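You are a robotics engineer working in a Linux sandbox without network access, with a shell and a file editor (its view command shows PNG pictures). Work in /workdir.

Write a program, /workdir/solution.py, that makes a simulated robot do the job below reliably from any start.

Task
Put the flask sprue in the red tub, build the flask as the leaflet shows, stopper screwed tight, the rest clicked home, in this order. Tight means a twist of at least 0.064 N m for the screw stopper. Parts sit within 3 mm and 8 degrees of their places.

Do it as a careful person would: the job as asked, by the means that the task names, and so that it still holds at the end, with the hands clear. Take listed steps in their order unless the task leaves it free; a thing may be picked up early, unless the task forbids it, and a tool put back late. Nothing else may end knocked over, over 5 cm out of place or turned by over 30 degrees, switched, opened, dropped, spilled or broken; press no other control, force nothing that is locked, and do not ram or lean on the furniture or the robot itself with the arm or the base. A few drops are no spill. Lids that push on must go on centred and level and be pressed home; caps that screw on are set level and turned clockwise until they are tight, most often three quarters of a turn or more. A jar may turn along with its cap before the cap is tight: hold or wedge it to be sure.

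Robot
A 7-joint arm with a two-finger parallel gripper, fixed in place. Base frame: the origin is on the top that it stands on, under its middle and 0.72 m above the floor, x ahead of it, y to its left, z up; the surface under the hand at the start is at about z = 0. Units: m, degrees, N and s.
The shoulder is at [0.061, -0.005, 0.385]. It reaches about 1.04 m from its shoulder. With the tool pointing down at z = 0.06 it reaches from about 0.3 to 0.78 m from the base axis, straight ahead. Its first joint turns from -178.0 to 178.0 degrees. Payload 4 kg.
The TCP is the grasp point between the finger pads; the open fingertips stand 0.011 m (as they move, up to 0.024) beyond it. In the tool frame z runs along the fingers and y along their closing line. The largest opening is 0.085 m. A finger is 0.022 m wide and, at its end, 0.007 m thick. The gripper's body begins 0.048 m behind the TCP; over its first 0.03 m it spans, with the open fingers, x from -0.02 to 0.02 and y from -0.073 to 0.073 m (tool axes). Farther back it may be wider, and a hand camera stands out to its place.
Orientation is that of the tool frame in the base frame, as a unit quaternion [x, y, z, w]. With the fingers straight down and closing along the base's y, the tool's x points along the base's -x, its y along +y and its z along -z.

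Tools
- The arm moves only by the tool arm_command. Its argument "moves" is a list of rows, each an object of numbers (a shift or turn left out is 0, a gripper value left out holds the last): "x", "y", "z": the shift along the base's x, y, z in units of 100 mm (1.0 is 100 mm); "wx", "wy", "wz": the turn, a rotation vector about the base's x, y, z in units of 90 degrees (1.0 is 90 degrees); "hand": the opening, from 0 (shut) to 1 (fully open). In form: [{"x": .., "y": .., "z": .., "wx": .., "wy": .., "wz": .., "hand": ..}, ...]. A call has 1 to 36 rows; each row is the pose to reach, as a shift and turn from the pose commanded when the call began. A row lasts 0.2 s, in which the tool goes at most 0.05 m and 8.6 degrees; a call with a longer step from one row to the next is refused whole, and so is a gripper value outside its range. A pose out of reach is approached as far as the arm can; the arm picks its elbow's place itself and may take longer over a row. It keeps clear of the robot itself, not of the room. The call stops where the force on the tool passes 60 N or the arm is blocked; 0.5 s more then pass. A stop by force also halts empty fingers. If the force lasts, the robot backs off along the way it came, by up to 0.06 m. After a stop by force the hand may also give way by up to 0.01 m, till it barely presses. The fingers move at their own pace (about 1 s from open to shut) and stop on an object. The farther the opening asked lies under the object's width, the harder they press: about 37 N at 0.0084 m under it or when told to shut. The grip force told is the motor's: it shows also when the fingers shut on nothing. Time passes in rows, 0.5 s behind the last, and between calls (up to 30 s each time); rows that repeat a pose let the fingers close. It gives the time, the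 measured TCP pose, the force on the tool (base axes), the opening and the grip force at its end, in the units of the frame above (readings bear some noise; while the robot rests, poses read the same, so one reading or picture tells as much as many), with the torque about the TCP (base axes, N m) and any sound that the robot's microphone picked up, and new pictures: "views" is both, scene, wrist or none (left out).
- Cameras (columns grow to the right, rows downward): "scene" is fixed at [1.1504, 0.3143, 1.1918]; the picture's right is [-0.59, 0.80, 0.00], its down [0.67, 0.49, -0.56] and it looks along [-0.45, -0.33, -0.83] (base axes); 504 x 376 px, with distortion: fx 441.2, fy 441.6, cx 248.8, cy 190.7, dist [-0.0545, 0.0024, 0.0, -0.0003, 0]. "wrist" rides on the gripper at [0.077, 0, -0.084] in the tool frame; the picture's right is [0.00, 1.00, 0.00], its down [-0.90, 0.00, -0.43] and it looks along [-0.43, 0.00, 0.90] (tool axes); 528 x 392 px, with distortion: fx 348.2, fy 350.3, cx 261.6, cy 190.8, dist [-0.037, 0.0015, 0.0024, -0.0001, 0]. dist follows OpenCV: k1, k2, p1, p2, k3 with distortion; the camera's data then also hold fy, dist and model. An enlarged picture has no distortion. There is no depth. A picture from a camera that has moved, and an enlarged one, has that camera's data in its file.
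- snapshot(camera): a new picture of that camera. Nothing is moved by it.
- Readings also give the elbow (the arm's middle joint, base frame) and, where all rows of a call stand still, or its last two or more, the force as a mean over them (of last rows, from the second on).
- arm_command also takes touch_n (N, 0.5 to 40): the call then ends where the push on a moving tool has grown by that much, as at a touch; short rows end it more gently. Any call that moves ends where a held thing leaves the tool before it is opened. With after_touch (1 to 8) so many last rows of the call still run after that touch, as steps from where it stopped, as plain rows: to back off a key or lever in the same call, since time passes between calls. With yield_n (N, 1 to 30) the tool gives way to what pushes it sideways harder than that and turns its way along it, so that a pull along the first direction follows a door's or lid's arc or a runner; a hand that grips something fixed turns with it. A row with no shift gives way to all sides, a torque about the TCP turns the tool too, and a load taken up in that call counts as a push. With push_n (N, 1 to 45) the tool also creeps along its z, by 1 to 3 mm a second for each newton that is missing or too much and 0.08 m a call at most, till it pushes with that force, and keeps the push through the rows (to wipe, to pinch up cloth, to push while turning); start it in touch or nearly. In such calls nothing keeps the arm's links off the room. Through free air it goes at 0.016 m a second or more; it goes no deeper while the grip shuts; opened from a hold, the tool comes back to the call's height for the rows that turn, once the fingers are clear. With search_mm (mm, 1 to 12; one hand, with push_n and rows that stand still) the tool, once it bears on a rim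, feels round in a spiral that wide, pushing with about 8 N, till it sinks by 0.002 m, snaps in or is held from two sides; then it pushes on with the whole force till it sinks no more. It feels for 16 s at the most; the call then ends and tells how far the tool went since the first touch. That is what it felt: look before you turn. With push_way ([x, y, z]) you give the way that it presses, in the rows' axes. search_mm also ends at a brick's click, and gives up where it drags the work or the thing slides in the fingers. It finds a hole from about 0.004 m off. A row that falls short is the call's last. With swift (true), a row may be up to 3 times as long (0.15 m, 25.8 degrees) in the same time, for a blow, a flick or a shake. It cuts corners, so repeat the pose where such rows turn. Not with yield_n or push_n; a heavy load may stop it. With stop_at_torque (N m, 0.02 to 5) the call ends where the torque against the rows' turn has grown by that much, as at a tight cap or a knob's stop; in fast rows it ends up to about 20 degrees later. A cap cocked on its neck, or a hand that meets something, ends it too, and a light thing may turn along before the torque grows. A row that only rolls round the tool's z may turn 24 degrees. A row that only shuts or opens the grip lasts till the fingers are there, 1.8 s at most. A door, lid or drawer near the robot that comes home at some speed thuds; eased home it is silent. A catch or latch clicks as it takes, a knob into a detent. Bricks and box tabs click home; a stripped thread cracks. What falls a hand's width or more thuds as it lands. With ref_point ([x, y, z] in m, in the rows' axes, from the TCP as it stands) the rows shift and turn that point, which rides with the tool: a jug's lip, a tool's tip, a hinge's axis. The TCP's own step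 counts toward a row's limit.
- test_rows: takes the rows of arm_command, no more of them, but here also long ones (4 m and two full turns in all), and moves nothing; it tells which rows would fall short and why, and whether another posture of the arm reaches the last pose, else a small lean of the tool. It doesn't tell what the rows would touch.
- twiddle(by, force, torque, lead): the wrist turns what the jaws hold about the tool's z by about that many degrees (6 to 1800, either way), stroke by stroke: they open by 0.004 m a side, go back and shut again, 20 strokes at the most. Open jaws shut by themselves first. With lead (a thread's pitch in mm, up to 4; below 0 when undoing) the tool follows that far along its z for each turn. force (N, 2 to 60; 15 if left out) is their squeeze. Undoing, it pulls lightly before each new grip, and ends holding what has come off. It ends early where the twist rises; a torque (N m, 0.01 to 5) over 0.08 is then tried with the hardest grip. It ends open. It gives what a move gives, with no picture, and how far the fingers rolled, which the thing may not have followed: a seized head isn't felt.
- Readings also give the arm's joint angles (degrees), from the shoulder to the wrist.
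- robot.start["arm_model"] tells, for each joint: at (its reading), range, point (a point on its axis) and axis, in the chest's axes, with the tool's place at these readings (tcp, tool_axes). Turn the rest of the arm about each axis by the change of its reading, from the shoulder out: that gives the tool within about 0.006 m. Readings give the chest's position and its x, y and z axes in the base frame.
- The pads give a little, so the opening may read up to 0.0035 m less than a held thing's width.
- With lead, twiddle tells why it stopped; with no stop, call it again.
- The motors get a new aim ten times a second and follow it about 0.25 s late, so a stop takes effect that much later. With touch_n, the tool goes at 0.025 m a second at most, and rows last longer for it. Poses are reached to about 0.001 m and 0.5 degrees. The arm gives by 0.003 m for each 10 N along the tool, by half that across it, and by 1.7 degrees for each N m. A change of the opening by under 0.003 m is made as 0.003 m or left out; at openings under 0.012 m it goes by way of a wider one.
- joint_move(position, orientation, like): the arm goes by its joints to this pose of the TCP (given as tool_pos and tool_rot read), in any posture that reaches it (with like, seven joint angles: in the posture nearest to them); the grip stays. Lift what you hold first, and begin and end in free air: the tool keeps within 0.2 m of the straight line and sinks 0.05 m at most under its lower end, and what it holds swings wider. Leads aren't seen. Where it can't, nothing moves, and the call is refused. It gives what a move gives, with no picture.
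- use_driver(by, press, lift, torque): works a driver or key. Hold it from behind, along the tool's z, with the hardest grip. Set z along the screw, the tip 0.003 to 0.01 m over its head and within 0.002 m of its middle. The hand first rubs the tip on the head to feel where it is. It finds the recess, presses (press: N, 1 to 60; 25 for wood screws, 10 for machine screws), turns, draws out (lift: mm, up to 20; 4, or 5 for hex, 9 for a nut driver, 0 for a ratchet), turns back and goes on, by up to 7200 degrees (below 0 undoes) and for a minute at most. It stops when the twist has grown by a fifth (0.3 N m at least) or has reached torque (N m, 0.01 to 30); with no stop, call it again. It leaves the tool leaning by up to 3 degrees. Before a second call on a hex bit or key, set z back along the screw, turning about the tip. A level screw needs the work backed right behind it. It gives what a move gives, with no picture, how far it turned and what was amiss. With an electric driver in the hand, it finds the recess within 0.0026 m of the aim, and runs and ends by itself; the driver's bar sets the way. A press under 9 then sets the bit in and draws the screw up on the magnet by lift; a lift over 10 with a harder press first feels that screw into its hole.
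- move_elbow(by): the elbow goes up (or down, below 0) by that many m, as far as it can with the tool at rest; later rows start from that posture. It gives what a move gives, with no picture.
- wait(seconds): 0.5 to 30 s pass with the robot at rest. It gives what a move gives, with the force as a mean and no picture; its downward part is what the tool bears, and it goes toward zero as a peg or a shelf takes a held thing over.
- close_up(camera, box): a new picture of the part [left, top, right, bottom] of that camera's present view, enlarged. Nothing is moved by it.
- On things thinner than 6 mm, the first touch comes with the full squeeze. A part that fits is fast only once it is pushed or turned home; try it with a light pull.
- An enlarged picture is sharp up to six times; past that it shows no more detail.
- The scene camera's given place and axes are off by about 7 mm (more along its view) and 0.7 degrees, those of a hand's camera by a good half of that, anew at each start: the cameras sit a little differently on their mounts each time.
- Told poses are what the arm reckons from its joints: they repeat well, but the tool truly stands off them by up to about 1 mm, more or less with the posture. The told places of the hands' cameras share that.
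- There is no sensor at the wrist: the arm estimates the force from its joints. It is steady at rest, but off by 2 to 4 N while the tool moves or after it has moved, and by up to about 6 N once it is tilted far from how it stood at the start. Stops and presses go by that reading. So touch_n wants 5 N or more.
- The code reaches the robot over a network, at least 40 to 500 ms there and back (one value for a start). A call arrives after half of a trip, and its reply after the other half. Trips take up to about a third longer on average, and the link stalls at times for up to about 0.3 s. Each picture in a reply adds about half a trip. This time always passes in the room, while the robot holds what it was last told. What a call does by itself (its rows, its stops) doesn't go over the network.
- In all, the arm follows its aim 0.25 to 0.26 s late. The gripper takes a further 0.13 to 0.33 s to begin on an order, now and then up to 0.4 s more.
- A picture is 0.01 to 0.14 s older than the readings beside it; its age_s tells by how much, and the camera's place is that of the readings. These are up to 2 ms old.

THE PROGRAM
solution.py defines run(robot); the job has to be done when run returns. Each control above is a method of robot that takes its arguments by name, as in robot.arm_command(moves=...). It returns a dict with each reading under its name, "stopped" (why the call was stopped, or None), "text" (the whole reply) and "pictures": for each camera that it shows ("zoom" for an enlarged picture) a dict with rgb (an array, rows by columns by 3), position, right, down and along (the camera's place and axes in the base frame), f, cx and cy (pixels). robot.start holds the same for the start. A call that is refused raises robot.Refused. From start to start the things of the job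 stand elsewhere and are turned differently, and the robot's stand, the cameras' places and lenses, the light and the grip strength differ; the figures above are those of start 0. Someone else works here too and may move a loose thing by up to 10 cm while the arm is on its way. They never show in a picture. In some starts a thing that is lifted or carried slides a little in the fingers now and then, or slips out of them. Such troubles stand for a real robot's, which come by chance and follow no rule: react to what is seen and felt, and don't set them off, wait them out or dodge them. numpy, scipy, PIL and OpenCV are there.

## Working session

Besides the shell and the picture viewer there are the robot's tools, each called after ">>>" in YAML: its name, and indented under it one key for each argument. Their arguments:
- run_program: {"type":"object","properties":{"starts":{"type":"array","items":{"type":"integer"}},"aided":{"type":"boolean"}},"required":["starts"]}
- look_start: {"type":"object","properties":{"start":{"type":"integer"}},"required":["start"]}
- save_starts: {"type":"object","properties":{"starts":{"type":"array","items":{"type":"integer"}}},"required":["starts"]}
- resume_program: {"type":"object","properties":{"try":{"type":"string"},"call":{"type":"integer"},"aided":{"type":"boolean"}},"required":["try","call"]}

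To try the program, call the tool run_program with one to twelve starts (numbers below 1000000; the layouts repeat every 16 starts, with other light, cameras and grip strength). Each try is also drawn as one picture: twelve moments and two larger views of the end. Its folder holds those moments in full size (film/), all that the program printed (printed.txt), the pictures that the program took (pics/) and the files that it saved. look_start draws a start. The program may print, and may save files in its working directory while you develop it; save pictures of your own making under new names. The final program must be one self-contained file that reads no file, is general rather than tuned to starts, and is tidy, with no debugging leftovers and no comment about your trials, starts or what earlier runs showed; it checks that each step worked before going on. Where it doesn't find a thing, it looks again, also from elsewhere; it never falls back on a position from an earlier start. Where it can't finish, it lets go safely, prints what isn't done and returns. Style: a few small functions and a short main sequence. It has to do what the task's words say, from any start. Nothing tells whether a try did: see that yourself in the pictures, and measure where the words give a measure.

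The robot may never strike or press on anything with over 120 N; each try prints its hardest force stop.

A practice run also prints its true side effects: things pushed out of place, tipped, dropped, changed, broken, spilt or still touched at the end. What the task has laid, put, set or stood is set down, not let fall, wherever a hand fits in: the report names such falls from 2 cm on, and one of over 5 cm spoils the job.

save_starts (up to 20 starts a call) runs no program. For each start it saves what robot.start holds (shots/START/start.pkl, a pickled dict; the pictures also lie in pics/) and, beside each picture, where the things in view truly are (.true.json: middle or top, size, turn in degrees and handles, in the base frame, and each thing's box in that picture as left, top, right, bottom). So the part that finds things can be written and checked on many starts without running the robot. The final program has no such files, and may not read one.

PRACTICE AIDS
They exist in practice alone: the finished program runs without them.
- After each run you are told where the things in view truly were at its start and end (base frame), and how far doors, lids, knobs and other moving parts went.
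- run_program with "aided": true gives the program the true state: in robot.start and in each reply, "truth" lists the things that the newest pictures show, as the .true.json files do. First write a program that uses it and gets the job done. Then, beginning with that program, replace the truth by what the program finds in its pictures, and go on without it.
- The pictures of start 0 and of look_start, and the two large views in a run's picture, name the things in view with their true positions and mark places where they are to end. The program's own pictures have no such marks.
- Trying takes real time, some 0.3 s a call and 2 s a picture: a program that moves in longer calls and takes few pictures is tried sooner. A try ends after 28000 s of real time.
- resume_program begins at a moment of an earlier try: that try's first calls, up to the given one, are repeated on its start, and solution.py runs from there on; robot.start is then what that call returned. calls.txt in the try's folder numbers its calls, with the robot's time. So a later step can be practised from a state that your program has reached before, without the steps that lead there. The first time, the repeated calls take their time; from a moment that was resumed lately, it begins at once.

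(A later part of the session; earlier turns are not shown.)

```bash
cd /workdir && cat src/45_find.py src/50_handle.py
```

```text
# ---------------------------------------------------------------- finding things

ROUND = np.array([heading(angle) for angle in range(0, 360, 20)])


def square(half):
    return lambda ahead, left: np.maximum(np.abs(ahead), np.abs(left)) - half


def ring(inner, outer):
    return lambda ahead, left: np.maximum(np.hypot(ahead, left) - outer, inner - np.hypot(ahead, left))


def side_view(part):
    """The shape of a part that lies on its side."""
    heights = np.linspace(0, part.height, 40)
    rim = part.section[np.flatnonzero(part.section[:, 1] == 0)[-1]:np.argmax(part.section[:, 1]) + 1]
    radii = np.interp(heights, rim[:, 1], rim[:, 0])
    return lambda ahead, left: np.maximum(np.abs(left) - np.interp(ahead + part.height / 2, heights, radii),
                                          np.abs(ahead) - part.height / 2)


def leaflet_foot(ahead, left):
    """The shape of the strip along the leaflet's lower edge; what lies behind it does not count."""
    return np.where(ahead > -0.03, np.maximum(ahead, np.abs(left) - 0.21), 1.0)


def matches(views, area, colour, level, shape, reach, yaws=(0.0,), count=1, margin=0.12):
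    """The places (score, point, yaw) in the area where this shape, on this level, has the colour and stands out from the table."""
    corners = area.reshape(-1, 2)
    grid = level_grid(corners.min(axis=0) - 0.2, corners.max(axis=0) + 0.2, level)
    weights = [((view.origin[2] - level) / np.linalg.norm(view.origin - grid, axis=2)) ** 8 for view in views]
    shown = sum(weight * view.sample(view.free, grid) for view, weight in zip(views, weights)) + 0.002
    own, wood = (sum(weight * view.sample(view.likeness(name), grid) for view, weight in zip(views, weights)) / shown
                 for name in (colour, "wood"))
    reach, scores = np.ceil(reach / CELL + 6) * CELL, []
    for yaw in yaws:
        local = level_grid((-reach, -reach), (reach + CELL / 2,) * 2) @ turn(UP, yaw)
        outside = shape(local[..., 0], local[..., 1])
        core, rim = (mask / mask.sum() for mask in (outside < -0.0005, (outside > 0.003) & (outside < 0.011)))
        scores.append(cv2.filter2D(own, -1, core - 0.7 * rim) * (0.6 + 0.4 * cv2.filter2D(wood, -1, rim)))
    best, found = np.max(scores, axis=0), []
    while len(found) < count and best.max() > 0.1:
        cell = np.unravel_index(np.argmax(best), best.shape)
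        if inside(area, grid[cell]) > -margin:
            found.append((best[cell], grid[cell] * [1, 1, 0], yaws[np.argmax([score[cell] for score in scores])]))
        best[np.linalg.norm(grid - grid[cell], axis=2) < 0.025] = -1.0
    return found


FITTINGS = {
    "fixture": dict(colour="black", level=0.006, shape=square(0.065), reach=0.093, yaws=range(0, 90, 3)),
    "tub": dict(colour="red", level=0.03, shape=square(0.056), reach=0.08, yaws=range(0, 90, 5)),
    "leaflet": dict(colour="paper", level=0.004, shape=leaflet_foot, reach=0.215, yaws=range(0, 360, 3), margin=-0.03),
}


def find_fittings(views, area, names):
    """The fixture, the tub and the leaflet, as far as the pictures show them."""
    return {name: Thing(at, yaw) for name in names for score, at, yaw in matches(views, area, **FITTINGS[name]) if score > 0.3}


def silhouette_score(views, part, thing):
    """How much more of the part's colour there is inside its silhouette than just round it."""
    skin = thing.at + (part.section[:, None, :1] * ROUND + part.section[:, None, 1:] * UP).reshape(-1, 3) @ thing.axes.T
    own, shown = np.zeros(3), np.ones(3)
    for view in views:
        hull = cv2.convexHull(np.int32(view.project(skin).round()))
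        (left, top), (right, bottom) = np.maximum([hull.min(axis=(0, 1)) - 8, hull.max(axis=(0, 1)) + 8], 0)
        zones = np.zeros_like(view.free[top:bottom, left:right], np.uint8)
        if zones.size:
            cv2.fillConvexPoly(cv2.polylines(zones, [hull - [left, top]], True, 1, 10), hull - [left, top], 2)
            own += np.bincount(zones.ravel(), view.likeness(part.colour)[top:bottom, left:right].ravel(), 3)
            shown += np.bincount(zones.ravel(), view.free[top:bottom, left:right].ravel(), 3)
    return (own / shown) @ [0, -1, 1]


def slide_to_silhouette(views, part, thing):
    """Slide and turn the thing over the table while its silhouette fits better; returns (score, thing)."""
    best = silhouette_score(views, part, thing), thing
    for step in part.radius * np.array([0.5, 0.5, 0.25, 0.25, 0.12, 0.12, 0.06]):
        tries = [twisted(best[1], part.height / 2, sign * twist) for twist in on_table(best[1], step) for sign in (1, -1)]
        best = max([best, *((silhouette_score(views, part, other), other) for other in tries)], key=lambda pair: pair[0])
    return best


def sightings(views, area, name, count):
    """The likeliest places of a part, by its colour and then by its outline, as (score, thing)."""
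    part = PARTS[name]
    widest = part.section[part.section[:, 0] > 0.8 * part.radius]
    outer, level = widest[np.argmax(widest[:, 1])]
    hollow = part.section[:, 0].min() if part.aside else 0.0
    guesses = [(score, Thing(at)) for score, at, _ in
               matches(views, area, part.colour, level, ring(hollow or -1.0, outer), outer, count=count)]
    if name == "shell":
        guesses += [(score, Thing(at + part.radius * UP - part.height / 2 * heading(yaw), yaw, 90.0, 61.0)) for score, at, yaw in
                    matches(views, area, part.colour, part.radius, side_view(part), 0.11, range(0, 360, 5))]
        guesses = [slide_to_silhouette(views, part, thing) for _, thing in guesses]
    found = []
    for score, thing in guesses:
        top = thing.point(part.height)[None, None]
        near = sorted((view for view in views if view.sample(view.free, top)[0, 0] > 0.5),
                      key=lambda view: np.linalg.norm(view.origin - top))[:2]
        if near:
            thing, sharp = max((fit([view], part.section, thing, on_table(thing, 0.008)) for view in near), key=lambda pair: pair[1])
            found.append((score + 2 * sharp, thing))
    return found


def on_table(thing, by):
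    """The freedoms of a thing that rests on a level surface."""
    return shifts([by, 0, 0], [0, by, 0]) + (turns([0, 0, 10 * by]) if thing.lying else [])


def covers(name, thing, point):
    spots = np.array(columns(name, thing))
    return (np.linalg.norm(spots[:, :2] - point[:2], axis=1) < spots[:, 2] - 0.004).any()


def find_parts(views, area, names, things, count=3):
    """The named parts, each at its likeliest place that nothing else takes up."""
    seen = [(score, name, thing) for name in names for score, thing in sightings(views, area, name, count)]
    found = {}
    for score, name, thing in sorted(seen, key=lambda entry: -entry[0]):
        taken = any(covers(other, there, thing.point(0.01)) for other, there in {**things, **found}.items()
                    if other not in names or other in found)
        if score > 0.45 and name not in found and not taken:
            found[name] = thing
    return found


# ---------------------------------------------------------------- calibration

def bolts(x, y, yaw):
    return np.array([[x, y, 0.0093] + 0.0752 * heading(yaw + corner) for corner in (45, 135, 225, 315)])


def bright_spots(view):
    """The middles of the bright spots that are as large and as round as a bolt's head."""
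    grey, scale = cv2.GaussianBlur(view.rgb.min(axis=2), (0, 0), 0.7), view.picture["f"] / view.origin[2]
    window = np.ones((int(0.016 * scale) | 1,) * 2)
    top, ground = cv2.dilate(grey, window), cv2.morphologyEx(grey, cv2.MORPH_OPEN, window)
    _, _, boxes, middles = cv2.connectedComponentsWithStats(np.uint8((grey > (top + ground) / 2) & (top > 1.5 * ground + 10)))
    return [middle for (_, _, wide, high, size), middle in zip(boxes, middles)
            if 25e-6 < size / scale ** 2 < 130e-6 and max(wide, high) < 1.5 * min(wide, high) and size > 0.55 * wide * high]


def calibrate(arm, fixture):
    """Measure the fixture and the camera's mount together, from the four bolts as seen from five poses."""
    seen, swing = [], bearing(fixture.at - SHOULDER)
    for aside, height, yaw in ((0.06, 0.31, -90), (0, 0.2, -90), (0, 0.2, 0), (0, 0.2, 90), (-0.06, 0.31, 90)):
        travel(arm, fixture.at + aside * heading(swing + 90) + height * UP, attitude(swing + yaw), np.array(STAND[:2]))
        view = arm.look(fixture.at, 0.19)
        seen += [(view, number, spot) for spot in bright_spots(view)
                 for number, bolt in enumerate(bolts(*fixture.at[:2], fixture.yaw))
                 if np.linalg.norm(view.on_level(spot, bolt[2]) - bolt) < 0.02]

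    def misses(guess):
        pixels = [view.remount(guess[3:]).project(bolts(*guess[:3])[number]) - spot for view, number, spot in seen]
        return np.r_[np.ravel(pixels), guess[3:6] / 0.013, guess[6:] / 0.023]

    guess = np.r_[fixture.at[:2], fixture.yaw, arm.mount]
    for loss in ("soft_l1", "cauchy"):
        guess = least_squares(misses, guess, x_scale=[1e-3, 1e-3, 0.1] + [1e-3] * 6, loss=loss).x
    if (np.abs(misses(guess)[:-6].reshape(-1, 2)).max(axis=1, initial=0) < 1.5).sum() < 9:
        raise Trouble("the fixture's bolts were not seen")
    arm.mount = guess[3:]
    return Thing(np.r_[guess[:2], 0.0], guess[2])
# ---------------------------------------------------------------- handling parts

class Bench:
    """What is known of the table: where the things are and which parts are built in."""

    def __init__(self, robot):
        self.scene, self.table = View(robot.start["pictures"]["scene"]), None
        self.things, self.built, self.pried = {}, [], False

    def loose(self):
        return [name for name in PARTS if name not in self.built]

    def require(self, *names):
        for name in names:
            if name not in self.things:
                raise Trouble(f"the {name} was not found")

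    def handle_yaw(self):
        """The leaflet shows the handle towards the fixture's edge that is on the reader's right."""
        edge = self.things["fixture"].yaw
        return edge + 90 * round((self.things["leaflet"].yaw + 90 - edge) / 90)

    def obstacles_for(self, name, but):
        """The obstacles, with the flask as high as it will be when this part's turn comes."""
        flask = Thing(self.things["fixture"].at + 0.014 * UP, self.handle_yaw())
        index = list(PARTS).index(name)
        return np.vstack([obstacles(self.things, but), columns("foot" if index < 3 else "liner" if index < 6 else "shell", flask)])


def survey(arm, bench):
    """Look over the whole table for the loose things, from more places if one is missing."""
    things, views = bench.things, []
    for count in (9, 4, 4):
        for _ in range(count):
            travel(arm, *next_station(find_table([bench.scene] + views), views), obstacles(things), 0.085)
            views.append(arm.look())
        table = bench.table = find_table([bench.scene] + views)
        if "fixture" not in things:
            things.update({name: calibrate(arm, thing) for name, thing in find_fittings(views, table, ["fixture"]).items()})
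        views = [view.remount(arm.mount) for view in views]
        things.update(find_fittings(views, table, ["tub", "leaflet"]))
        for name in bench.loose():
            things.pop(name, None)
        things.update(find_parts(views, table, bench.loose(), things))
        if all(name in things for name in [*FITTINGS, *bench.loose()]):
            break
    bench.require(*FITTINGS)


def look_for(arm, bench, name):
    """Find the part again from well above where it was."""
    spot = bench.things[name].at
    axes = attitude(bearing(spot - SHOULDER) + 90)
    travel(arm, np.r_[spot[:2], 0.2 + PARTS[name].height], axes, obstacles(bench.things), 0.085)
    area = np.float32([spot[:2] + 0.01 * heading(yaw)[:2] for yaw in (0, 120, 240)])
    found = find_parts([arm.look()], area, [name], bench.things)
    if not found:
        raise Trouble(f"the {name} is not where it was")
    bench.things.update(found)


def locate(arm, name, thing, within=0.01):
    """Where the part is exactly, from a close look at where it should be."""
    part = PARTS[name]
    view = arm.look(thing.point(part.tip), 2 * part.radius + 0.04)
    found, sharp = fit([view], part.section, thing, on_table(thing, within))
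    if sharp < part.sharp or np.linalg.norm(found.point(part.tip) - thing.point(part.tip)) > 1.3 * within:
        raise Trouble(f"the {name} is not where it was")
    return found


def check_grip(arm):
    if not arm.gripping() or arm.holding in PARTS and abs(arm.opening - PARTS[arm.holding].width) > 0.005:
        raise Trouble(f"the {arm.holding} is not held")


def pick_up(arm, bench, name, yaw, lean):
    part, things = PARTS[name], bench.things
    above = (0.06 if things[name].lying else max(0.04, part.height - part.tip + 0.015)) * UP
    position, axes = grip_pose(part, things[name], yaw, lean)
    travel(arm, position + above, axes, obstacles(things), part.opening)
    things[name] = locate(arm, name, things[name])
    position, axes = grip_pose(part, things[name], yaw, lean)
    arm.settle(position + above - 0.005 * UP, axes)
    arm.move(position, axes, step=0.005, touch_n=9)
    if arm.position[2] > position[2] + 0.002:
        raise Trouble(f"the fingers met something on their way to the {name}")
    things[name] = locate(arm, name, things[name], within=0.004)
    arm.move(*grip_pose(part, things[name], yaw, lean))
    arm.grip(max(part.width - (0.009 if part.height > 0.1 else 0.005), 0.0))
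    arm.holding, arm.hold = name, things.pop(name).seen_from(arm.position, arm.axes)
    arm.hold.at[1] -= arm.hold.point(part.tip)[1] + part.aside
    arm.rise(0.03, step=0.008)
    check_grip(arm)


def measure_hold(arm):
    """See how the part sits in the fingers now."""
    part, thing = PARTS[arm.holding], arm.hold.carried_to(arm.position, arm.axes)
    view = arm.look(thing.point(part.tip), 2 * part.radius + 0.03)
    (_, unmoved), (found, sharp) = (fit([view], part.section, thing, shifts(*(by * arm.axes.T[::2]))) for by in (0.001, 0.007))
    if sharp > max(part.sharp, 1.4 * unmoved):
        arm.hold = found.seen_from(arm.position, arm.axes)


def underside(arm):
    return arm.hold.carried_to(arm.position, arm.axes).at[2]


def lower(arm, height):
    """Lower the held part until it bears on something, or is a little under this height."""
    arm.rise(min(height - 0.003 - underside(arm), 0.0), step=0.004, touch_n=6)


def let_go(arm, bench):
    name, place = arm.holding, arm.hold.carried_to(arm.position, arm.axes)
    arm.grip(PARTS[name].opening)
    bench.things[name], arm.holding = Thing(place.at, place.yaw), None
    arm.rise(0.05, step=0.015)


def put_down(arm, bench, place):
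    """Stand the held part on the table. One that hangs askew in the fingers meets it early, with its edge."""
    name = arm.holding
    position, axes = carrying(arm.hold, place)
    travel(arm, position + 0.035 * UP, axes, obstacles(bench.things))
    check_grip(arm)
    lower(arm, -0.012)
    if underside(arm) > 0.005 + 0.25 * PARTS[name].radius:
        raise Trouble(f"something is in the way of the {name}")
    let_go(arm, bench)
    bench.things[name] = place
    look_for(arm, bench, name)


def stage(arm, bench, name, spared=()):
    """Stand the part where the hand can take it from straight above; first those that are in the way of that."""
    part, things = PARTS[name], bench.things

    def grips_without(*names):
        return grips(name, things[name], obstacles(things, but=[name, *names]))

    while not grips_without():
        near = {other: np.linalg.norm(things[other].at - things[name].point(part.tip)) for other in bench.loose()
                if other in things and other not in (name, *spared)}
        near = [other for other in sorted(near, key=near.get) if near[other] < 0.3]
        if not grips_without(*near):
            raise Trouble(f"the hand cannot get at the {name}")
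        spared = (*spared, max(near, key=lambda other: len(grips_without(other))))
        stage(arm, bench, spared[-1], (*spared, name))
    blocks = bench.obstacles_for(name, but=[] if spared else [name])
    for _, *grip in grips_without():
        hold = things[name].seen_from(*grip_pose(part, things[name], *grip))
        place = free_place(name, hold, bench.table, blocks, near=[things[name].at, things["fixture"].at])
        if place:
            pick_up(arm, bench, name, *grip)
            return put_down(arm, bench, place)
    raise Trouble(f"there is no free place for the {name}")


def clear_fixture(arm, bench):
    """Move the parts that the hand could not get at beside the finished flask."""
    for index, name in enumerate(bench.loose()):
        if name in bench.things:
            thing, blocks = bench.things[name], bench.obstacles_for(name, but=bench.loose()[:index + 1])
            near = np.linalg.norm(thing.at - bench.things["fixture"].at) < 0.1 + PARTS[name].radius
            if near and PARTS[name].height > 0.04 or not any(grip[0] > 0.6 * ENOUGH for grip in grips(name, thing, blocks)):
                stage(arm, bench, name)


def fetch(arm, bench, name, *goal):
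    """Take the part from straight above, with a grip that also suits the goal, if there is one."""
    for _ in range(3):
        if name == "shell" and not bench.things[name].lying:
            measure_shell(arm, bench, PARTS[name].height)
        free, *grip = best_grip(PARTS[name], [bench.things[name], *goal], obstacles(bench.things, but=[name]))
        if free > 0.6 * ENOUGH and not bench.things[name].lying:
            return pick_up(arm, bench, name, *grip)
        stage(arm, bench, name)
    raise Trouble(f"the hand cannot get at the {name}")
```

```bash
cd /workdir && cat src/60_job.py; cat dev/trace.py; cat dev/lay.py; for f in log.sh brief.sh odd.sh rng.sh state.sh; do echo "--- $f"; cat dev/$f; done
```

```text
# ---------------------------------------------------------------- the sprue

def look_round(arm, bench, thing, top, size):
    """Two close views of a standing thing from opposite sides, with the open fingers well over its top."""
    views, swing = [], bearing(thing.at - SHOULDER)
    first = 90 if wrap(yaw_and_lean(arm.axes)[0] - swing) > 0 else -90
    for yaw in (first, -first):
        travel(arm, np.r_[thing.at[:2], top + 0.05], attitude(swing + yaw), obstacles(bench.things), 0.085)
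        views.append(arm.look(np.r_[thing.at[:2], top], size))
    return views


def find_handle(views, shell):
    """The yaw at which a narrow bar of the shell's colour stands out from it, and how clearly."""
    yaws = np.arange(0.0, 360.0, 0.5)
    ahead, left = (np.array([heading(yaw + by) for yaw in yaws])[:, None] for by in (0, 90))
    bar = shell.at + 0.134 * UP + ahead * np.linspace(0.056, 0.078, 10)[:, None]
    scores = 0.0
    for view in views:
        colour = np.maximum(view.likeness("mint"), view.likeness("teal"))
        own, *beside = (np.mean([view.sample(colour, bar + by * left).mean(axis=1) for by in offsets], axis=0)
                        for offsets in (np.linspace(-0.007, 0.007, 8), np.linspace(0.008, 0.012, 4), np.linspace(-0.012, -0.008, 4)))
        scores += np.maximum(own - np.maximum(*beside), 0)
    near = np.abs(wrap(yaws - yaws[np.argmax(scores)])) < 8
    return bearing(np.maximum(scores[near] - scores.max() / 2, 0) @ ahead[near, 0]), scores.max()


def measure_shell(arm, bench, top):
    """Find the standing shell's axis and handle."""
    shell = bench.things["shell"]
    views = look_round(arm, bench, shell, top, 0.16)
    shell, sharp = fit(views, PARTS["shell"].section, shell, on_table(shell, 0.012))
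    yaw, clear = find_handle(views, shell)
    if sharp < PARTS["shell"].sharp or clear < 0.2:
        raise Trouble("the shell is not where it was")
    bench.things["shell"] = Thing(shell.at, yaw)


def pry_pose(shell, towards, side):
    """Fingers astride the sprue's post, leaning so that their ends bear on the shell's rim; also that point of the rim."""
    axes = attitude(towards, 25) if side > 0 else attitude(towards + 180, -25)
    rim = shell.point(0.195) + 0.019 * heading(towards)
    return rim - axes @ [0.006 * side, 0.0, 0.0244], axes, rim


def pry_sprue(arm, bench, towards, side):
    """Grip the sprue by its post and lever it out over the shell's rim."""
    shell = bench.things["shell"]
    position, axes, rim = pry_pose(shell, towards, side)
    travel(arm, position + 0.07 * UP, axes, obstacles(bench.things), 0.022)
    locate(arm, "shell", shell, within=0.003)
    arm.move(position + 0.008 * UP, axes, step=0.005, touch_n=9)
    locate(arm, "shell", shell, within=0.003)
    arm.move(position + 0.008 * UP, axes)
    arm.grip(0.014)
    arm.rise(-0.02, step=0.002, touch_n=10)
    if not arm.stopped or abs(arm.position[2] - position[2]) > 0.005:
        raise Trouble("the fingers did not find the shell's rim")
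    arm.rise(-0.003, step=0.002)
    arm.grip(0.0)
    if not arm.gripping():
        raise Trouble("the sprue's post is not between the fingers")
    arm.heard.clear()
    lever = turn(np.cross(UP, heading(towards)), 1.5)
    for _ in range(8):
        if not arm.has_heard("pop"):
            arm.move(rim + lever @ (arm.position - rim), lever @ arm.axes, step=0.002)
    if not arm.has_heard("pop"):
        raise Trouble("the sprue did not come loose")
    bench.pried = True
    arm.holding, arm.hold = "sprue", Thing(shell.point(0.1845)).seen_from(arm.position, arm.axes)
    arm.rise(0.03, step=0.005)


def put_in_tub(arm, bench):
    """Set the held sprue down on the floor of the tub."""
    things = bench.things
    for _ in range(3):
        position, axes = max((carrying(arm.hold, Thing(things["tub"].at + 0.004 * UP, yaw)) for yaw in range(0, 360, 15)),
                             key=lambda pose: ease(pose, 0.03, obstacles(things, but=["tub"])))
        travel(arm, position + 0.2 * UP, axes, obstacles(things))
        found = find_fittings([arm.look()], bench.table, ["tub"])
        still = found and np.linalg.norm(found["tub"].at - things["tub"].at) < 0.015
        things.update(found)
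        if still:
            break
    else:
        raise Trouble("the tub is not where it was")
    check_grip(arm)
    arm.follow(climb(position, axes, arm.position[2])[:1:-1])
    arm.move(position + 0.015 * UP, axes, step=0.005, touch_n=8)
    lower(arm, -0.005)
    if underside(arm) > 0.014:
        raise Trouble("the sprue did not reach the tub's floor")
    arm.grip(0.03)
    arm.holding = None
    arm.rise(0.07, step=0.015)


def take_sprue(arm, bench):
    """Pry along the sprue's crossbar, which runs towards the handle, so that the fingertips go down beside it."""
    bench.require("shell")
    for _ in range(3):
        if not bench.things["shell"].lying:
            measure_shell(arm, bench, 0.248)
            shell, blocks = bench.things["shell"], obstacles(bench.things, but=["shell"])
            free, *way = max((ease(pry_pose(shell, *way)[:2], 0.016, blocks), *way)
                             for way in itertools.product((shell.yaw, shell.yaw + 180), (1, -1)))
            if free > ENOUGH:
                return pry_sprue(arm, bench, *way)
        stage(arm, bench, "shell")
    raise Trouble("the hand cannot get at the sprue")


def remove_sprue(arm, bench):
    if not bench.pried:
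        take_sprue(arm, bench)
    check_grip(arm)
    put_in_tub(arm, bench)


# ---------------------------------------------------------------- building

def measure_part(arm, bench, name):
    """Find the part that was just put on the flask; returns how far it stands over its seat."""
    part, thing = PARTS[name], bench.things[name]
    views = look_round(arm, bench, thing, thing.at[2] + part.height, 2 * part.radius + 0.03)
    thing, sharp = fit(views, part.section, thing, shifts(*(0.005 * np.eye(3))))
    if sharp < part.sharp:
        bench.built.remove(name)
        del bench.things[name]
        raise Trouble(f"the {name} is not on the flask")
    bench.things[name] = Thing(thing.at, bench.things[name].yaw)
    return thing.at[2] - part.seat


def push_home(arm, part):
    """Push the part down, harder each time if it is to click and has not, then ease off."""
    for force in part.snap * np.array([1.0, 1.4, 1.8]) if part.snap else [8.0]:
        if not arm.has_heard("snap"):
            arm.push(min(float(force), 42.0), rows=8)
    arm.push(2, rows=5)


def press(arm, bench, name):
    """Press the part down with the fingertips."""
    part, thing = PARTS[name], bench.things[name]
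    reach = part.height + fingertip(part.press)
    travel(arm, thing.at + (reach + 0.03) * UP, attitude(yaw_and_lean(arm.axes)[0]), obstacles(bench.things))
    arm.grip(part.press)
    arm.rise(part.seat - 0.002 + reach - arm.position[2], step=0.003, touch_n=6)
    push_home(arm, part)
    bench.things[name] = Thing(np.r_[thing.at[:2], max(arm.position[2] - reach, part.seat)], thing.yaw)
    arm.rise(0.04)


def set_on(arm, bench, name, place):
    """Lower the held part into the flask, feeling for the way in if it bears on a rim."""
    part = PARTS[name]
    position, axes = carrying(arm.hold, place)
    above = (part.entry + 0.008 - place.at[2]) * UP
    travel(arm, position + above, axes, obstacles(bench.things))
    check_grip(arm)
    measure_hold(arm)
    position, axes = carrying(arm.hold, place)
    arm.settle(position + above, axes)
    for slid in (0.0025, 0.0025, 0.008, 0.008):
        lower(arm, part.release)
        if underside(arm) < part.release + slid or not arm.gripping():
            return
        arm.push(8, rows=3, search_mm=4)
        arm.push(2, rows=3)
        if underside(arm) > part.release + slid:
            arm.move(np.r_[position[:2], arm.position[2] + 0.002], step=0.002)
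    raise Trouble(f"the {name} does not go in")


def put_on(arm, bench, name, place):
    """Bring the part to the flask and let go of it there."""
    part = PARTS[name]
    if name == "shell":
        fetch(arm, bench, name, place)
    else:
        fetch(arm, bench, name)
        place = best_turn(part, arm.hold, place.at, obstacles(bench.things, but=["fixture", *bench.built]))[1]
    set_on(arm, bench, name, place)
    if part.snap and part.release == part.seat and arm.gripping():
        push_home(arm, part)
    let_go(arm, bench)


def add_part(arm, bench, name):
    """Put the part on the flask, press it home and see that it is. One that fell and is not on the table may be on the flask."""
    part, things = PARTS[name], bench.things
    if name not in bench.built:
        base = things["foot" if name == "shell" else bench.built[-1] if bench.built else "fixture"]
        place = Thing(np.r_[base.at[:2], part.release], bench.handle_yaw())
        arm.heard.clear()
        if name in things:
            put_on(arm, bench, name, place)
        things.setdefault(name, place)
        bench.built.append(name)
    for _ in range(3):
        if part.press is not None and not arm.has_heard("snap"):
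            press(arm, bench, name)
        home = measure_part(arm, bench, name) < 0.002 + (name == "stopper") * (part.release - part.seat)
        if home and (arm.has_heard("snap") or not part.snap):
            return
    if not home:
        raise Trouble(f"the {name} is not home")
    print(f"The {name} is down on its seat, but no click was heard.")


def grip_flask(arm, bench, tip, width, yaw):
    """Grip the flask on its axis, with the fingertips at this height."""
    position = np.r_[bench.things["shell"].at[:2], tip + fingertip(width)]
    axes = attitude(bearing(position - SHOULDER) + yaw)
    travel(arm, position + 0.045 * UP, axes, obstacles(bench.things), width + 0.014)
    arm.settle(position, axes)


def roll(arm, by, **options):
    arm.follow([(arm.position, turn(UP, angle) @ arm.axes) for angle in np.linspace(0, by, int(abs(by) / 2.5) + 2)[1:]], **options)


def tighten(arm, bench):
    """One stroke on the stopper, under a push that wedges the flask in its nest; true if the twist ended it early."""
    part = PARTS["stopper"]
    grip_flask(arm, bench, part.seat + part.tip, part.width, 40)
    arm.grip(part.width - 0.009)
    arm.push(10, rows=3)
    before = yaw_and_lean(arm.axes)[0]
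    roll(arm, -80, push_n=10, push_way=[0, 0, -1], stop_at_torque=0.2)
    stuck = "torque" in (arm.stopped or "") and wrap(before - yaw_and_lean(arm.axes)[0]) < 15
    arm.push(2, rows=3)
    arm.grip(part.opening)
    arm.rise(0.04)
    return stuck


def screw_stopper(arm, bench):
    """Screw the stopper down until it twice withstands far more than the twist asked, or takes the flask along."""
    part, things = PARTS["stopper"], bench.things
    add_part(arm, bench, "stopper")
    if things["stopper"].at[2] > part.seat + 0.002:
        grip_flask(arm, bench, part.release + part.tip, part.width, 60)
        arm.read(arm.robot.twiddle(by=660, force=15, torque=0.075, lead=3))
        arm.rise(0.03)
        things["stopper"] = Thing(np.r_[things["stopper"].at[:2], part.seat])
    measure_shell(arm, bench, part.seat + part.height)
    held = 0
    for _ in range(16):
        before, stuck = things["shell"].yaw, tighten(arm, bench)
        measure_shell(arm, bench, part.seat + part.height)
        held = held + 1 if stuck or wrap(before - things["shell"].yaw) > 4.0 else 0
        if held == 2:
            break
    if held < 2 or measure_part(arm, bench, "stopper") > 0.002:
        raise Trouble("the stopper is not tight")


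def align_handle(arm, bench):
    """Turn the flask in its nest until the handle points as the leaflet shows."""
    for _ in range(4):
        measure_shell(arm, bench, PARTS["stopper"].seat + PARTS["stopper"].height)
        off = wrap(bench.handle_yaw() - bench.things["shell"].yaw)
        if abs(off) < 3.0:
            return
        grip_flask(arm, bench, 0.1945, 0.062, -off / 2)
        arm.grip(0.053)
        roll(arm, off)
        arm.grip(0.076)
        arm.rise(0.05)
    raise Trouble("the handle does not point as the leaflet shows")


def recover(arm, bench):
    """Free the hand without dropping anything and lift it clear."""
    name = arm.holding
    if name in PARTS and arm.gripping():
        arm.rise(0.04)
        place = free_place(name, arm.hold, bench.table, bench.obstacles_for(name, but=[]), [arm.position * [1, 1, 0]])
        if place:
            with contextlib.suppress(Trouble):
                return put_down(arm, bench, place)
    if arm.holding and arm.gripping():
        lower(arm, -0.012)
    arm.holding = None
    arm.grip(min(arm.opening + 0.008, 0.085))
    arm.rise(0.05)


def attempt(step, arm, bench, *arguments):
    """Do the step; after a mishap, free the hand, look over the table and try again."""
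    for left in (4, 3, 2, 1, 0):
        try:
            if left < 4 or not bench.things:
                survey(arm, bench)
            return step(arm, bench, *arguments)
        except (Trouble, arm.robot.Refused):
            if not (left and arm.holding == "sprue" and arm.gripping()):
                recover(arm, bench)
            if not left:
                raise


def run(robot):
    arm, bench = Arm(robot), Bench(robot)
    try:
        attempt(remove_sprue, arm, bench)
        for name in PARTS:
            if name == "liner":
                attempt(clear_fixture, arm, bench)
            if name == "stopper":
                attempt(screw_stopper, arm, bench)
                attempt(align_handle, arm, bench)
            else:
                attempt(add_part, arm, bench, name)
    except (Trouble, robot.Refused) as trouble:
        print(f"Not finished: {trouble}. Not built in: {', '.join(bench.loose()) or 'nothing'}.")
    arm.rise(0.08)


import pickle, time, traceback, functools
NAMES={'flask foot':'foot','liner cushion':'cushion','steel liner':'liner','rubber collar':'collar','tea strainer':'strainer','small flask shell':'shell','neck gasket':'gasket','screw stopper':'stopper','stopper spring':'spring','pouring button':'button','inner cup':'inner cup','flask cup':'cup','red tub':'tub','leaflet':'leaflet','flask sprue':'sprue'}
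RAW={}; STATE={'n':0,'t':0,'calls':0,'arm':None,'bench':None,'pic':0}; LOGF=open('log.txt','w')
def log(*a):
    print('%3d %4.0f'%(STATE['calls'],STATE['t']),*a,file=LOGF,flush=True)
def mm(v): return '('+' '.join('%.1f'%(x*1e3) for x in np.ravel(v))+')'
def fmt(v):
    if isinstance(v,Thing): return mm(v.at)+'y%.0f'%v.yaw+('t%.1f'%np.degrees(np.arccos(min(1,v.axes[2,2]))) if v.axes[2,2]<0.9999 else '')
    if isinstance(v,(float,np.floating)): return '%.4g'%v
    if isinstance(v,(tuple,list)): return '['+', '.join(fmt(x) for x in v[:4])+']'
    if isinstance(v,(str,int,np.integer)) or v is None: return str(v)
    return ''
def true(name):
    if name=='stopper' and 'shell' in RAW and 'stopper' in STATE['bench'].built: return true1(name)+' shell y%s'%RAW['shell']['yaw']
    return true1(name)
def true1(name):
    t=RAW.get(name)
    if not t or 'centre' not in t: return ''
    c=np.array(t['centre'],float)
    if name in PARTS and t['tilt']<45: c=c-UP*PARTS[name].height/2-(0.0175*heading(t['yaw']) if name=='shell' else 0)
    return 'TRUE%s y%s t%s'%(mm(c),t['yaw'],t['tilt'])
def slide(call,r):
    arm=STATE['arm']; n=arm.holding if arm else None
    if 'tool_pos' not in r or not r.get('truth'): return
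    t=next((t for t in r['truth'] if NAMES[t['name']]==n),None)
    if not n: STATE['in']=None
    if not t: return
    ax=Rotation.from_quat(r['tool_rot']).as_matrix(); c=(np.array(t['centre'])-r['tool_pos'])@ax; old=STATE.get('in')
    if old and old[0]==n and np.linalg.norm(c-old[1])>0.002: log('   ~SLIDE',n,call,'by(tool)',mm(c-old[1]),'by(base)',mm(ax@(c-old[1])),'tilt',old[2],t['tilt'],'z%.0f'%(t['centre'][2]*1e3),'w%.1f sq%.0f'%(r['grip_width']*1e3,r['finger_force']))
    if not old or old[0]!=n or np.linalg.norm(c-old[1])>0.002: STATE['in']=(n,c,t['tilt'])
class Spy:
    def __init__(s,robot): s._r=robot; s.start=robot.start; s.Refused=robot.Refused; s.note(robot.start)
    def note(s,r):
        for t in r.get('truth') or []: RAW[NAMES[t['name']]]=t
        STATE['t']=r.get('t',STATE['t'])
    def __getattr__(s,name):
        def call(**kw):
            STATE['calls']+=1
            try: r=getattr(s._r,name)(**kw)
            except s.Refused as e: STATE['calls']-=1; log('   REFUSED',name,str(e)[:150]); raise
            s.note(r); slide(name,r)
            if name not in('close_up','snapshot'):
                odd=[l[:130] for l in r['text'].split('\n') if not l.startswith(('t:','tool_','wrist_f','torque','grip_w','finger_f','joint','elbow','chest','mean f'))]
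                if STATE['arm'] and STATE['arm'].holding and 'finger_force' in r and r['finger_force']<8 and r['grip_width']>STATE['arm'].asked+0.002 and r['grip_width']<PARTS.get(STATE['arm'].holding,PARTS['foot']).width+0.005: log('   ~SLACK',STATE['arm'].holding,r['finger_force'])
                odd=['touch' if 'as much as was asked' in l else l for l in odd]
                opts={k:v for k,v in kw.items() if k in('push_n','search_mm','by','stop_at_torque')}
                if odd or (opts and set(opts)!={'push_n'}) or opts.get('push_n',0)>10: log('     ',name[:3],opts or '',mm(r['tool_pos']),'F',r['wrist_force'],'w%.1f'%(r['grip_width']*1e3),*odd)
            return r
        return call
def traced(name,what=None):
    f=globals()[name]
    @functools.wraps(f)
    def g(*a,**k):
        arm=STATE['arm']; held=arm.holding if arm else None
        if what=='head': log(name,*[fmt(x) for x in a if fmt(x)])
        try: r=f(*a,**k)
        except Trouble as e:
            if not getattr(e,'told',0): log('!! TROUBLE in',name,':',e,'w%.1f sq%.0f'%(arm.opening*1e3,arm.squeeze)); e.told=1
            raise
        if what!='head':
            n=next((x for x in a if isinstance(x,str)),what or held)
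            log('  ',name,*[fmt(x) for x in a if fmt(x)],'->',fmt(r),'|',fmt(STATE['bench'].things.get(n)) if name in('measure_part','measure_shell','let_go','put_down','look_for') else '',fmt(arm.hold.carried_to(arm.position,arm.axes))+' w%.1f sq%.0f'%(arm.opening*1e3,arm.squeeze) if arm.holding else '',true(n))
        return r
    globals()[name]=g
_fit=fit
def fit(views,section,thing,freedoms):
    r=_fit(views,section,thing,freedoms)
    if not STATE.get('quiet'):
        STATE['pic']+=1; n=next(k for k,p in PARTS.items() if p.section is section)
        log('      fit#%d'%STATE['pic'],n,'moved',mm(r[0].at-thing.at),'sharp %.2f'%r[1])
        pickle.dump(dict(views=[(v.picture,v.hand,v.mountv) for v in views],name=n,before=(thing.at,thing.axes),after=(r[0].at,r[0].axes),freedoms=freedoms,true=RAW.get(n)),open('fit%03d.pkl'%STATE['pic'],'wb'))
    return r
_look=Arm.look
def look(self,*a,**k):
    v=_look(self,*a,**k); v.hand=(self.position,self.axes,self.opening); v.mountv=self.mount; return v
Arm.look=look
_fp=find_parts
def find_parts(views,area,names,things,*a,**k):
    STATE['quiet']=1; r=_fp(views,area,names,things,*a,**k); STATE['quiet']=0; STATE['n']+=1
    pickle.dump(dict(views=[(v.picture,v.hand) for v in views],mount=STATE['arm'].mount,table=area,raw=RAW,names=names,things={n:(t.at,t.axes) for n,t in things.items()}),open('parts%d.pkl'%STATE['n'],'wb'))
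    len(views)>1 and log('   found',len(views),'views;',' '.join(n+(fmt(r[n]) if n in r else ' MISSING') for n in names if n not in r or n not in RAW or n=='shell' or np.hypot(*(r[n].at-RAW[n]['centre'])[:2])>0.003)); return r
_cal=calibrate
def calibrate(arm,f):
    r=_cal(arm,f); log('   calibrated',fmt(f),'->',fmt(r),'%.1f'%r.yaw,mm(arm.mount)); return r
def dump(tag):
    b,a=STATE['bench'],STATE['arm']
    log('STATE',tag,repr(dict(things={n:(t.at.round(5).tolist(),t.axes.round(5).tolist()) for n,t in b.things.items()},built=b.built,table=b.table.round(3).tolist() if b.table is not None else None,mount=a.mount.round(6).tolist(),extra={k:v for k,v in vars(b).items() if isinstance(v,(bool,set,str,float))})))
_ai=Arm.__init__; _bi=Bench.__init__
def ai(s,robot):
    if 'wrist' not in robot.start.get('pictures',{}): robot.start['pictures']={'wrist':robot.snapshot(camera='wrist')['pictures']['wrist'],'scene':robot.snapshot(camera='scene')['pictures']['scene']}
    _ai(s,robot); STATE['arm']=s
def bi(s,robot): _bi(s,robot); STATE['bench']=s
Arm.__init__=ai; Bench.__init__=bi
for n in ('survey','stage','add_part','remove_sprue','pry_sprue','put_in_tub','screw_stopper','pick_up','recover','align_handle'):
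    if n in globals(): traced(n,'head')
for n,w in (('locate',None),('look_for',None),('measure_hold',None),('put_down',None),('let_go',None),('measure_part',None),('measure_shell','shell'),('press',None),('set_on',None),('find_handle','shell'),('tighten','stopper')):
    if n in globals(): traced(n,w)
for n in ('add_part','remove_sprue'):
    def wrapd(f):
        def g(*a): dump(fmt(a[-1])); return f(*a)
        return g
    globals()[n]=wrapd(globals()[n])
def restore(robot,d):
    arm,bench=Arm(robot),Bench(robot); arm.mount=np.array(d['mount']); bench.built=d['built']; bench.table=np.float32(d['table'])
    bench.things.update({n:Thing(a,axes=np.array(x)) for n,(a,x) in d['things'].items()}); vars(bench).update(d['extra']); return arm,bench
_run=run
def run(robot):
    try: (RESUME if 'RESUME' in globals() else _run)(Spy(robot))
    except Exception as e: log('' if isinstance(e,Trouble) else traceback.format_exc()[-1500:]); print(traceback.format_exc().strip().split('\n')[-1])
    log('END')
import pickle,json,glob,sys
exec(open('/workdir/src/00_head.py').read()); exec(open('/workdir/src/10_geom.py').read()); exec(open('/workdir/src/30_plan.py').read()); exec(open('/workdir/dev/aided.py').read())
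FIX={0:(.600,-.140),1:(.594,-.131),2:(.489,.257),3:(.49,.275),4:(.603,-.147),5:(.331,-.107),6:(.594,-.142),7:(.6,-.148),8:(.603,-.133),9:(.351,-.505),10:(.597,-.153),11:(.337,-.532),12:(.394,.465),13:(.600,-.140),14:(.601,.252),15:(.58,-.144)}
def layout(k):
    things={}
    for f in sorted(glob.glob(f'/workdir/shots/{k}/pics/*.true.json')):
        j=json.load(open(f)); absorb(j if isinstance(j,list) else j['things'],things)
    things['fixture']=Thing(np.r_[FIX[k],0.0],0); return things
def start(k): return pickle.load(open(f'/workdir/shots/{k}/start.pkl','rb'))
class FakeArm:
    def __init__(s,hand,mount=np.zeros(6)): s.position,s.axes,s.opening=hand; s.mount=mount
def surveys():
    for f in sorted(glob.glob('/workdir/runs/*/survey.pkl')):
        d=pickle.load(open(f,'rb')); k=int(f.split('start')[1].split('/')[0]); th={}; absorb(list(d['raw'].values()),th); th['fixture']=Thing(np.r_[FIX[k%16],0.0],0)
        yield k,[View(p,FakeArm(h)) for p,h in d['views']],d['table'],th
exec(open('/workdir/src/40_see.py').read())
def overlay(view,section,thing,scale=2,mask=True):
    im=cv2.resize(view.rgb[:,:,::-1].astype('u1'),None,fx=scale,fy=scale,interpolation=cv2.INTER_CUBIC)
    P=outline(section,(view.origin-thing.at)@thing.axes)[0]@thing.axes.T+thing.at
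    for u,v in view.project(P): cv2.circle(im,(int(((u+.5)*scale-.5)*8),int(((v+.5)*scale-.5)*8)),8,(255,0,255),-1,cv2.LINE_AA,3)
    if mask:
        cs,_=cv2.findContours(cv2.resize((view.free<.5).astype('u1'),None,fx=scale,fy=scale),cv2.RETR_LIST,cv2.CHAIN_APPROX_SIMPLE); cv2.drawContours(im,cs,-1,(0,255,0),1)
    return im
def sheet(ims,cols,name='/workdir/tmp/a.png',w=None):
    w=w or 1900//cols; ims=[cv2.resize(i,(w,int(w*ims[0].shape[0]/ims[0].shape[1])),interpolation=cv2.INTER_AREA) for i in ims]; ims+=[ims[0]*0]*(-len(ims)%cols)
    cv2.imwrite(name,np.vstack([np.hstack(ims[i:i+cols]) for i in range(0,len(ims),cols)]))
exec(open('/workdir/src/45_find.py').read())
def plan_view(th,table=None,title='',extra=(),S=420):
    im=np.full((int(1.9*S),int(1.5*S),3),255,np.uint8); px=lambda p:(int((p[0]+.3)*S),int((.95-p[1])*S))
    if table is not None: cv2.fillPoly(im,[np.array([px(p) for p in table.reshape(-1,2)])],(179,222,245))
    for c in STAND: cv2.circle(im,px(c),int(c[2]*S),(150,150,150),-1)
    for n,t in th.items():
        if n=='sprue': continue
        for c in columns(n,t): cv2.circle(im,px(c),max(1,int(c[2]*S)),{'leaflet':(220,220,220),'tub':(0,0,255),'fixture':(0,0,0),'shell':(200,200,0)}.get(n,(255,80,80)),-1)
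    for n,t in th.items(): cv2.putText(im,n,px(t.at),0,.4,(0,110,0),1,cv2.LINE_AA)
    for r in (.32,.66): cv2.circle(im,px((.06,0)),int(r*S),(100,100,100),1)
    for p in extra: cv2.circle(im,px(p),3,(255,0,255),-1)
    cv2.putText(im,title,(10,30),0,1,(0,0,0),2); return im
def load_fit(run,n):
    d=pickle.load(open(glob.glob(f'/workdir/runs/{run:03d}_start*' if isinstance(run,int) else f'/workdir/runs/{run}')[0]+'/fit%03d.pkl'%n,'rb'))
    d['views']=[View(p,FakeArm(h,m)) for p,h,m in d['views']]
    for k in('before','after'): d[k]=Thing(d[k][0],axes=d[k][1])
    return d
def raw2(v): return cv2.resize(v.rgb[:,:,::-1].astype('u1'),None,fx=2,fy=2,interpolation=cv2.INTER_CUBIC)
def load_parts(f):
    d=pickle.load(open(f,'rb')); d['views']=[View(p,FakeArm(h,d['mount'])) for p,h in d['views']]
    d['true']={}; absorb(list(d['raw'].values()),d['true']); d['things']={n:Thing(a,axes=x) for n,(a,x) in d['things'].items()}; return d
--- log.sh
#!/bin/bash
# usage: log.sh [start] ; newest run of that start
d=$(ls -d /workdir/runs/*_start${1:-*} | tail -1); grep -v ' STATE ' $d/log.txt | cut -c1-${W:-220}
--- brief.sh
#!/bin/bash
# brief log: no fit/locate lines
d=$(ls -d /workdir/runs/*_start${1:-*} | tail -1); grep -v -E ' STATE |fit#|  locate |  let_go|  put_down| touch$|[0-9] pick_up|  measure_hold|find_handle' $d/log.txt | cut -c1-${W:-170}
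--- odd.sh
#!/bin/bash
# only the odd lines of a run
for d in /workdir/runs/$1; do echo "== $(basename $d)"; grep -E 'TROUBLE|SLIDE|SLACK|REFUSED|search_mm|left the|MISSING|Traceback|out of reach|blocked|thud|crack|tighten|align_handle' $d/log.txt | sed "s/arm {'push_n': 8, 'search_mm': 4}/search/; s/the tool went since the first touch://; s/stopped in row [0-9]*://; s/  */ /g" | cut -c1-${W:-150}; done
--- rng.sh
#!/bin/bash
# rng.sh RUNDIR from to
grep -v ' STATE ' /workdir/runs/$1/log.txt | awk -v a=$2 -v b=$3 '$1>=a && $1<=b' | sed "s/  */ /g" | cut -c1-${W:-160}
--- state.sh
#!/bin/bash
# usage: state.sh RUNDIRGLOB TAG  -> prints "SAVED=..." and the call number
l=$(grep " STATE $2 " /workdir/runs/$1/log.txt | head -${3:-1} | tail -1); echo "# call $(echo $l | cut -d' ' -f1)" >&2; echo "SAVED=$(echo "$l" | sed 's/^[^{]*//')"
```

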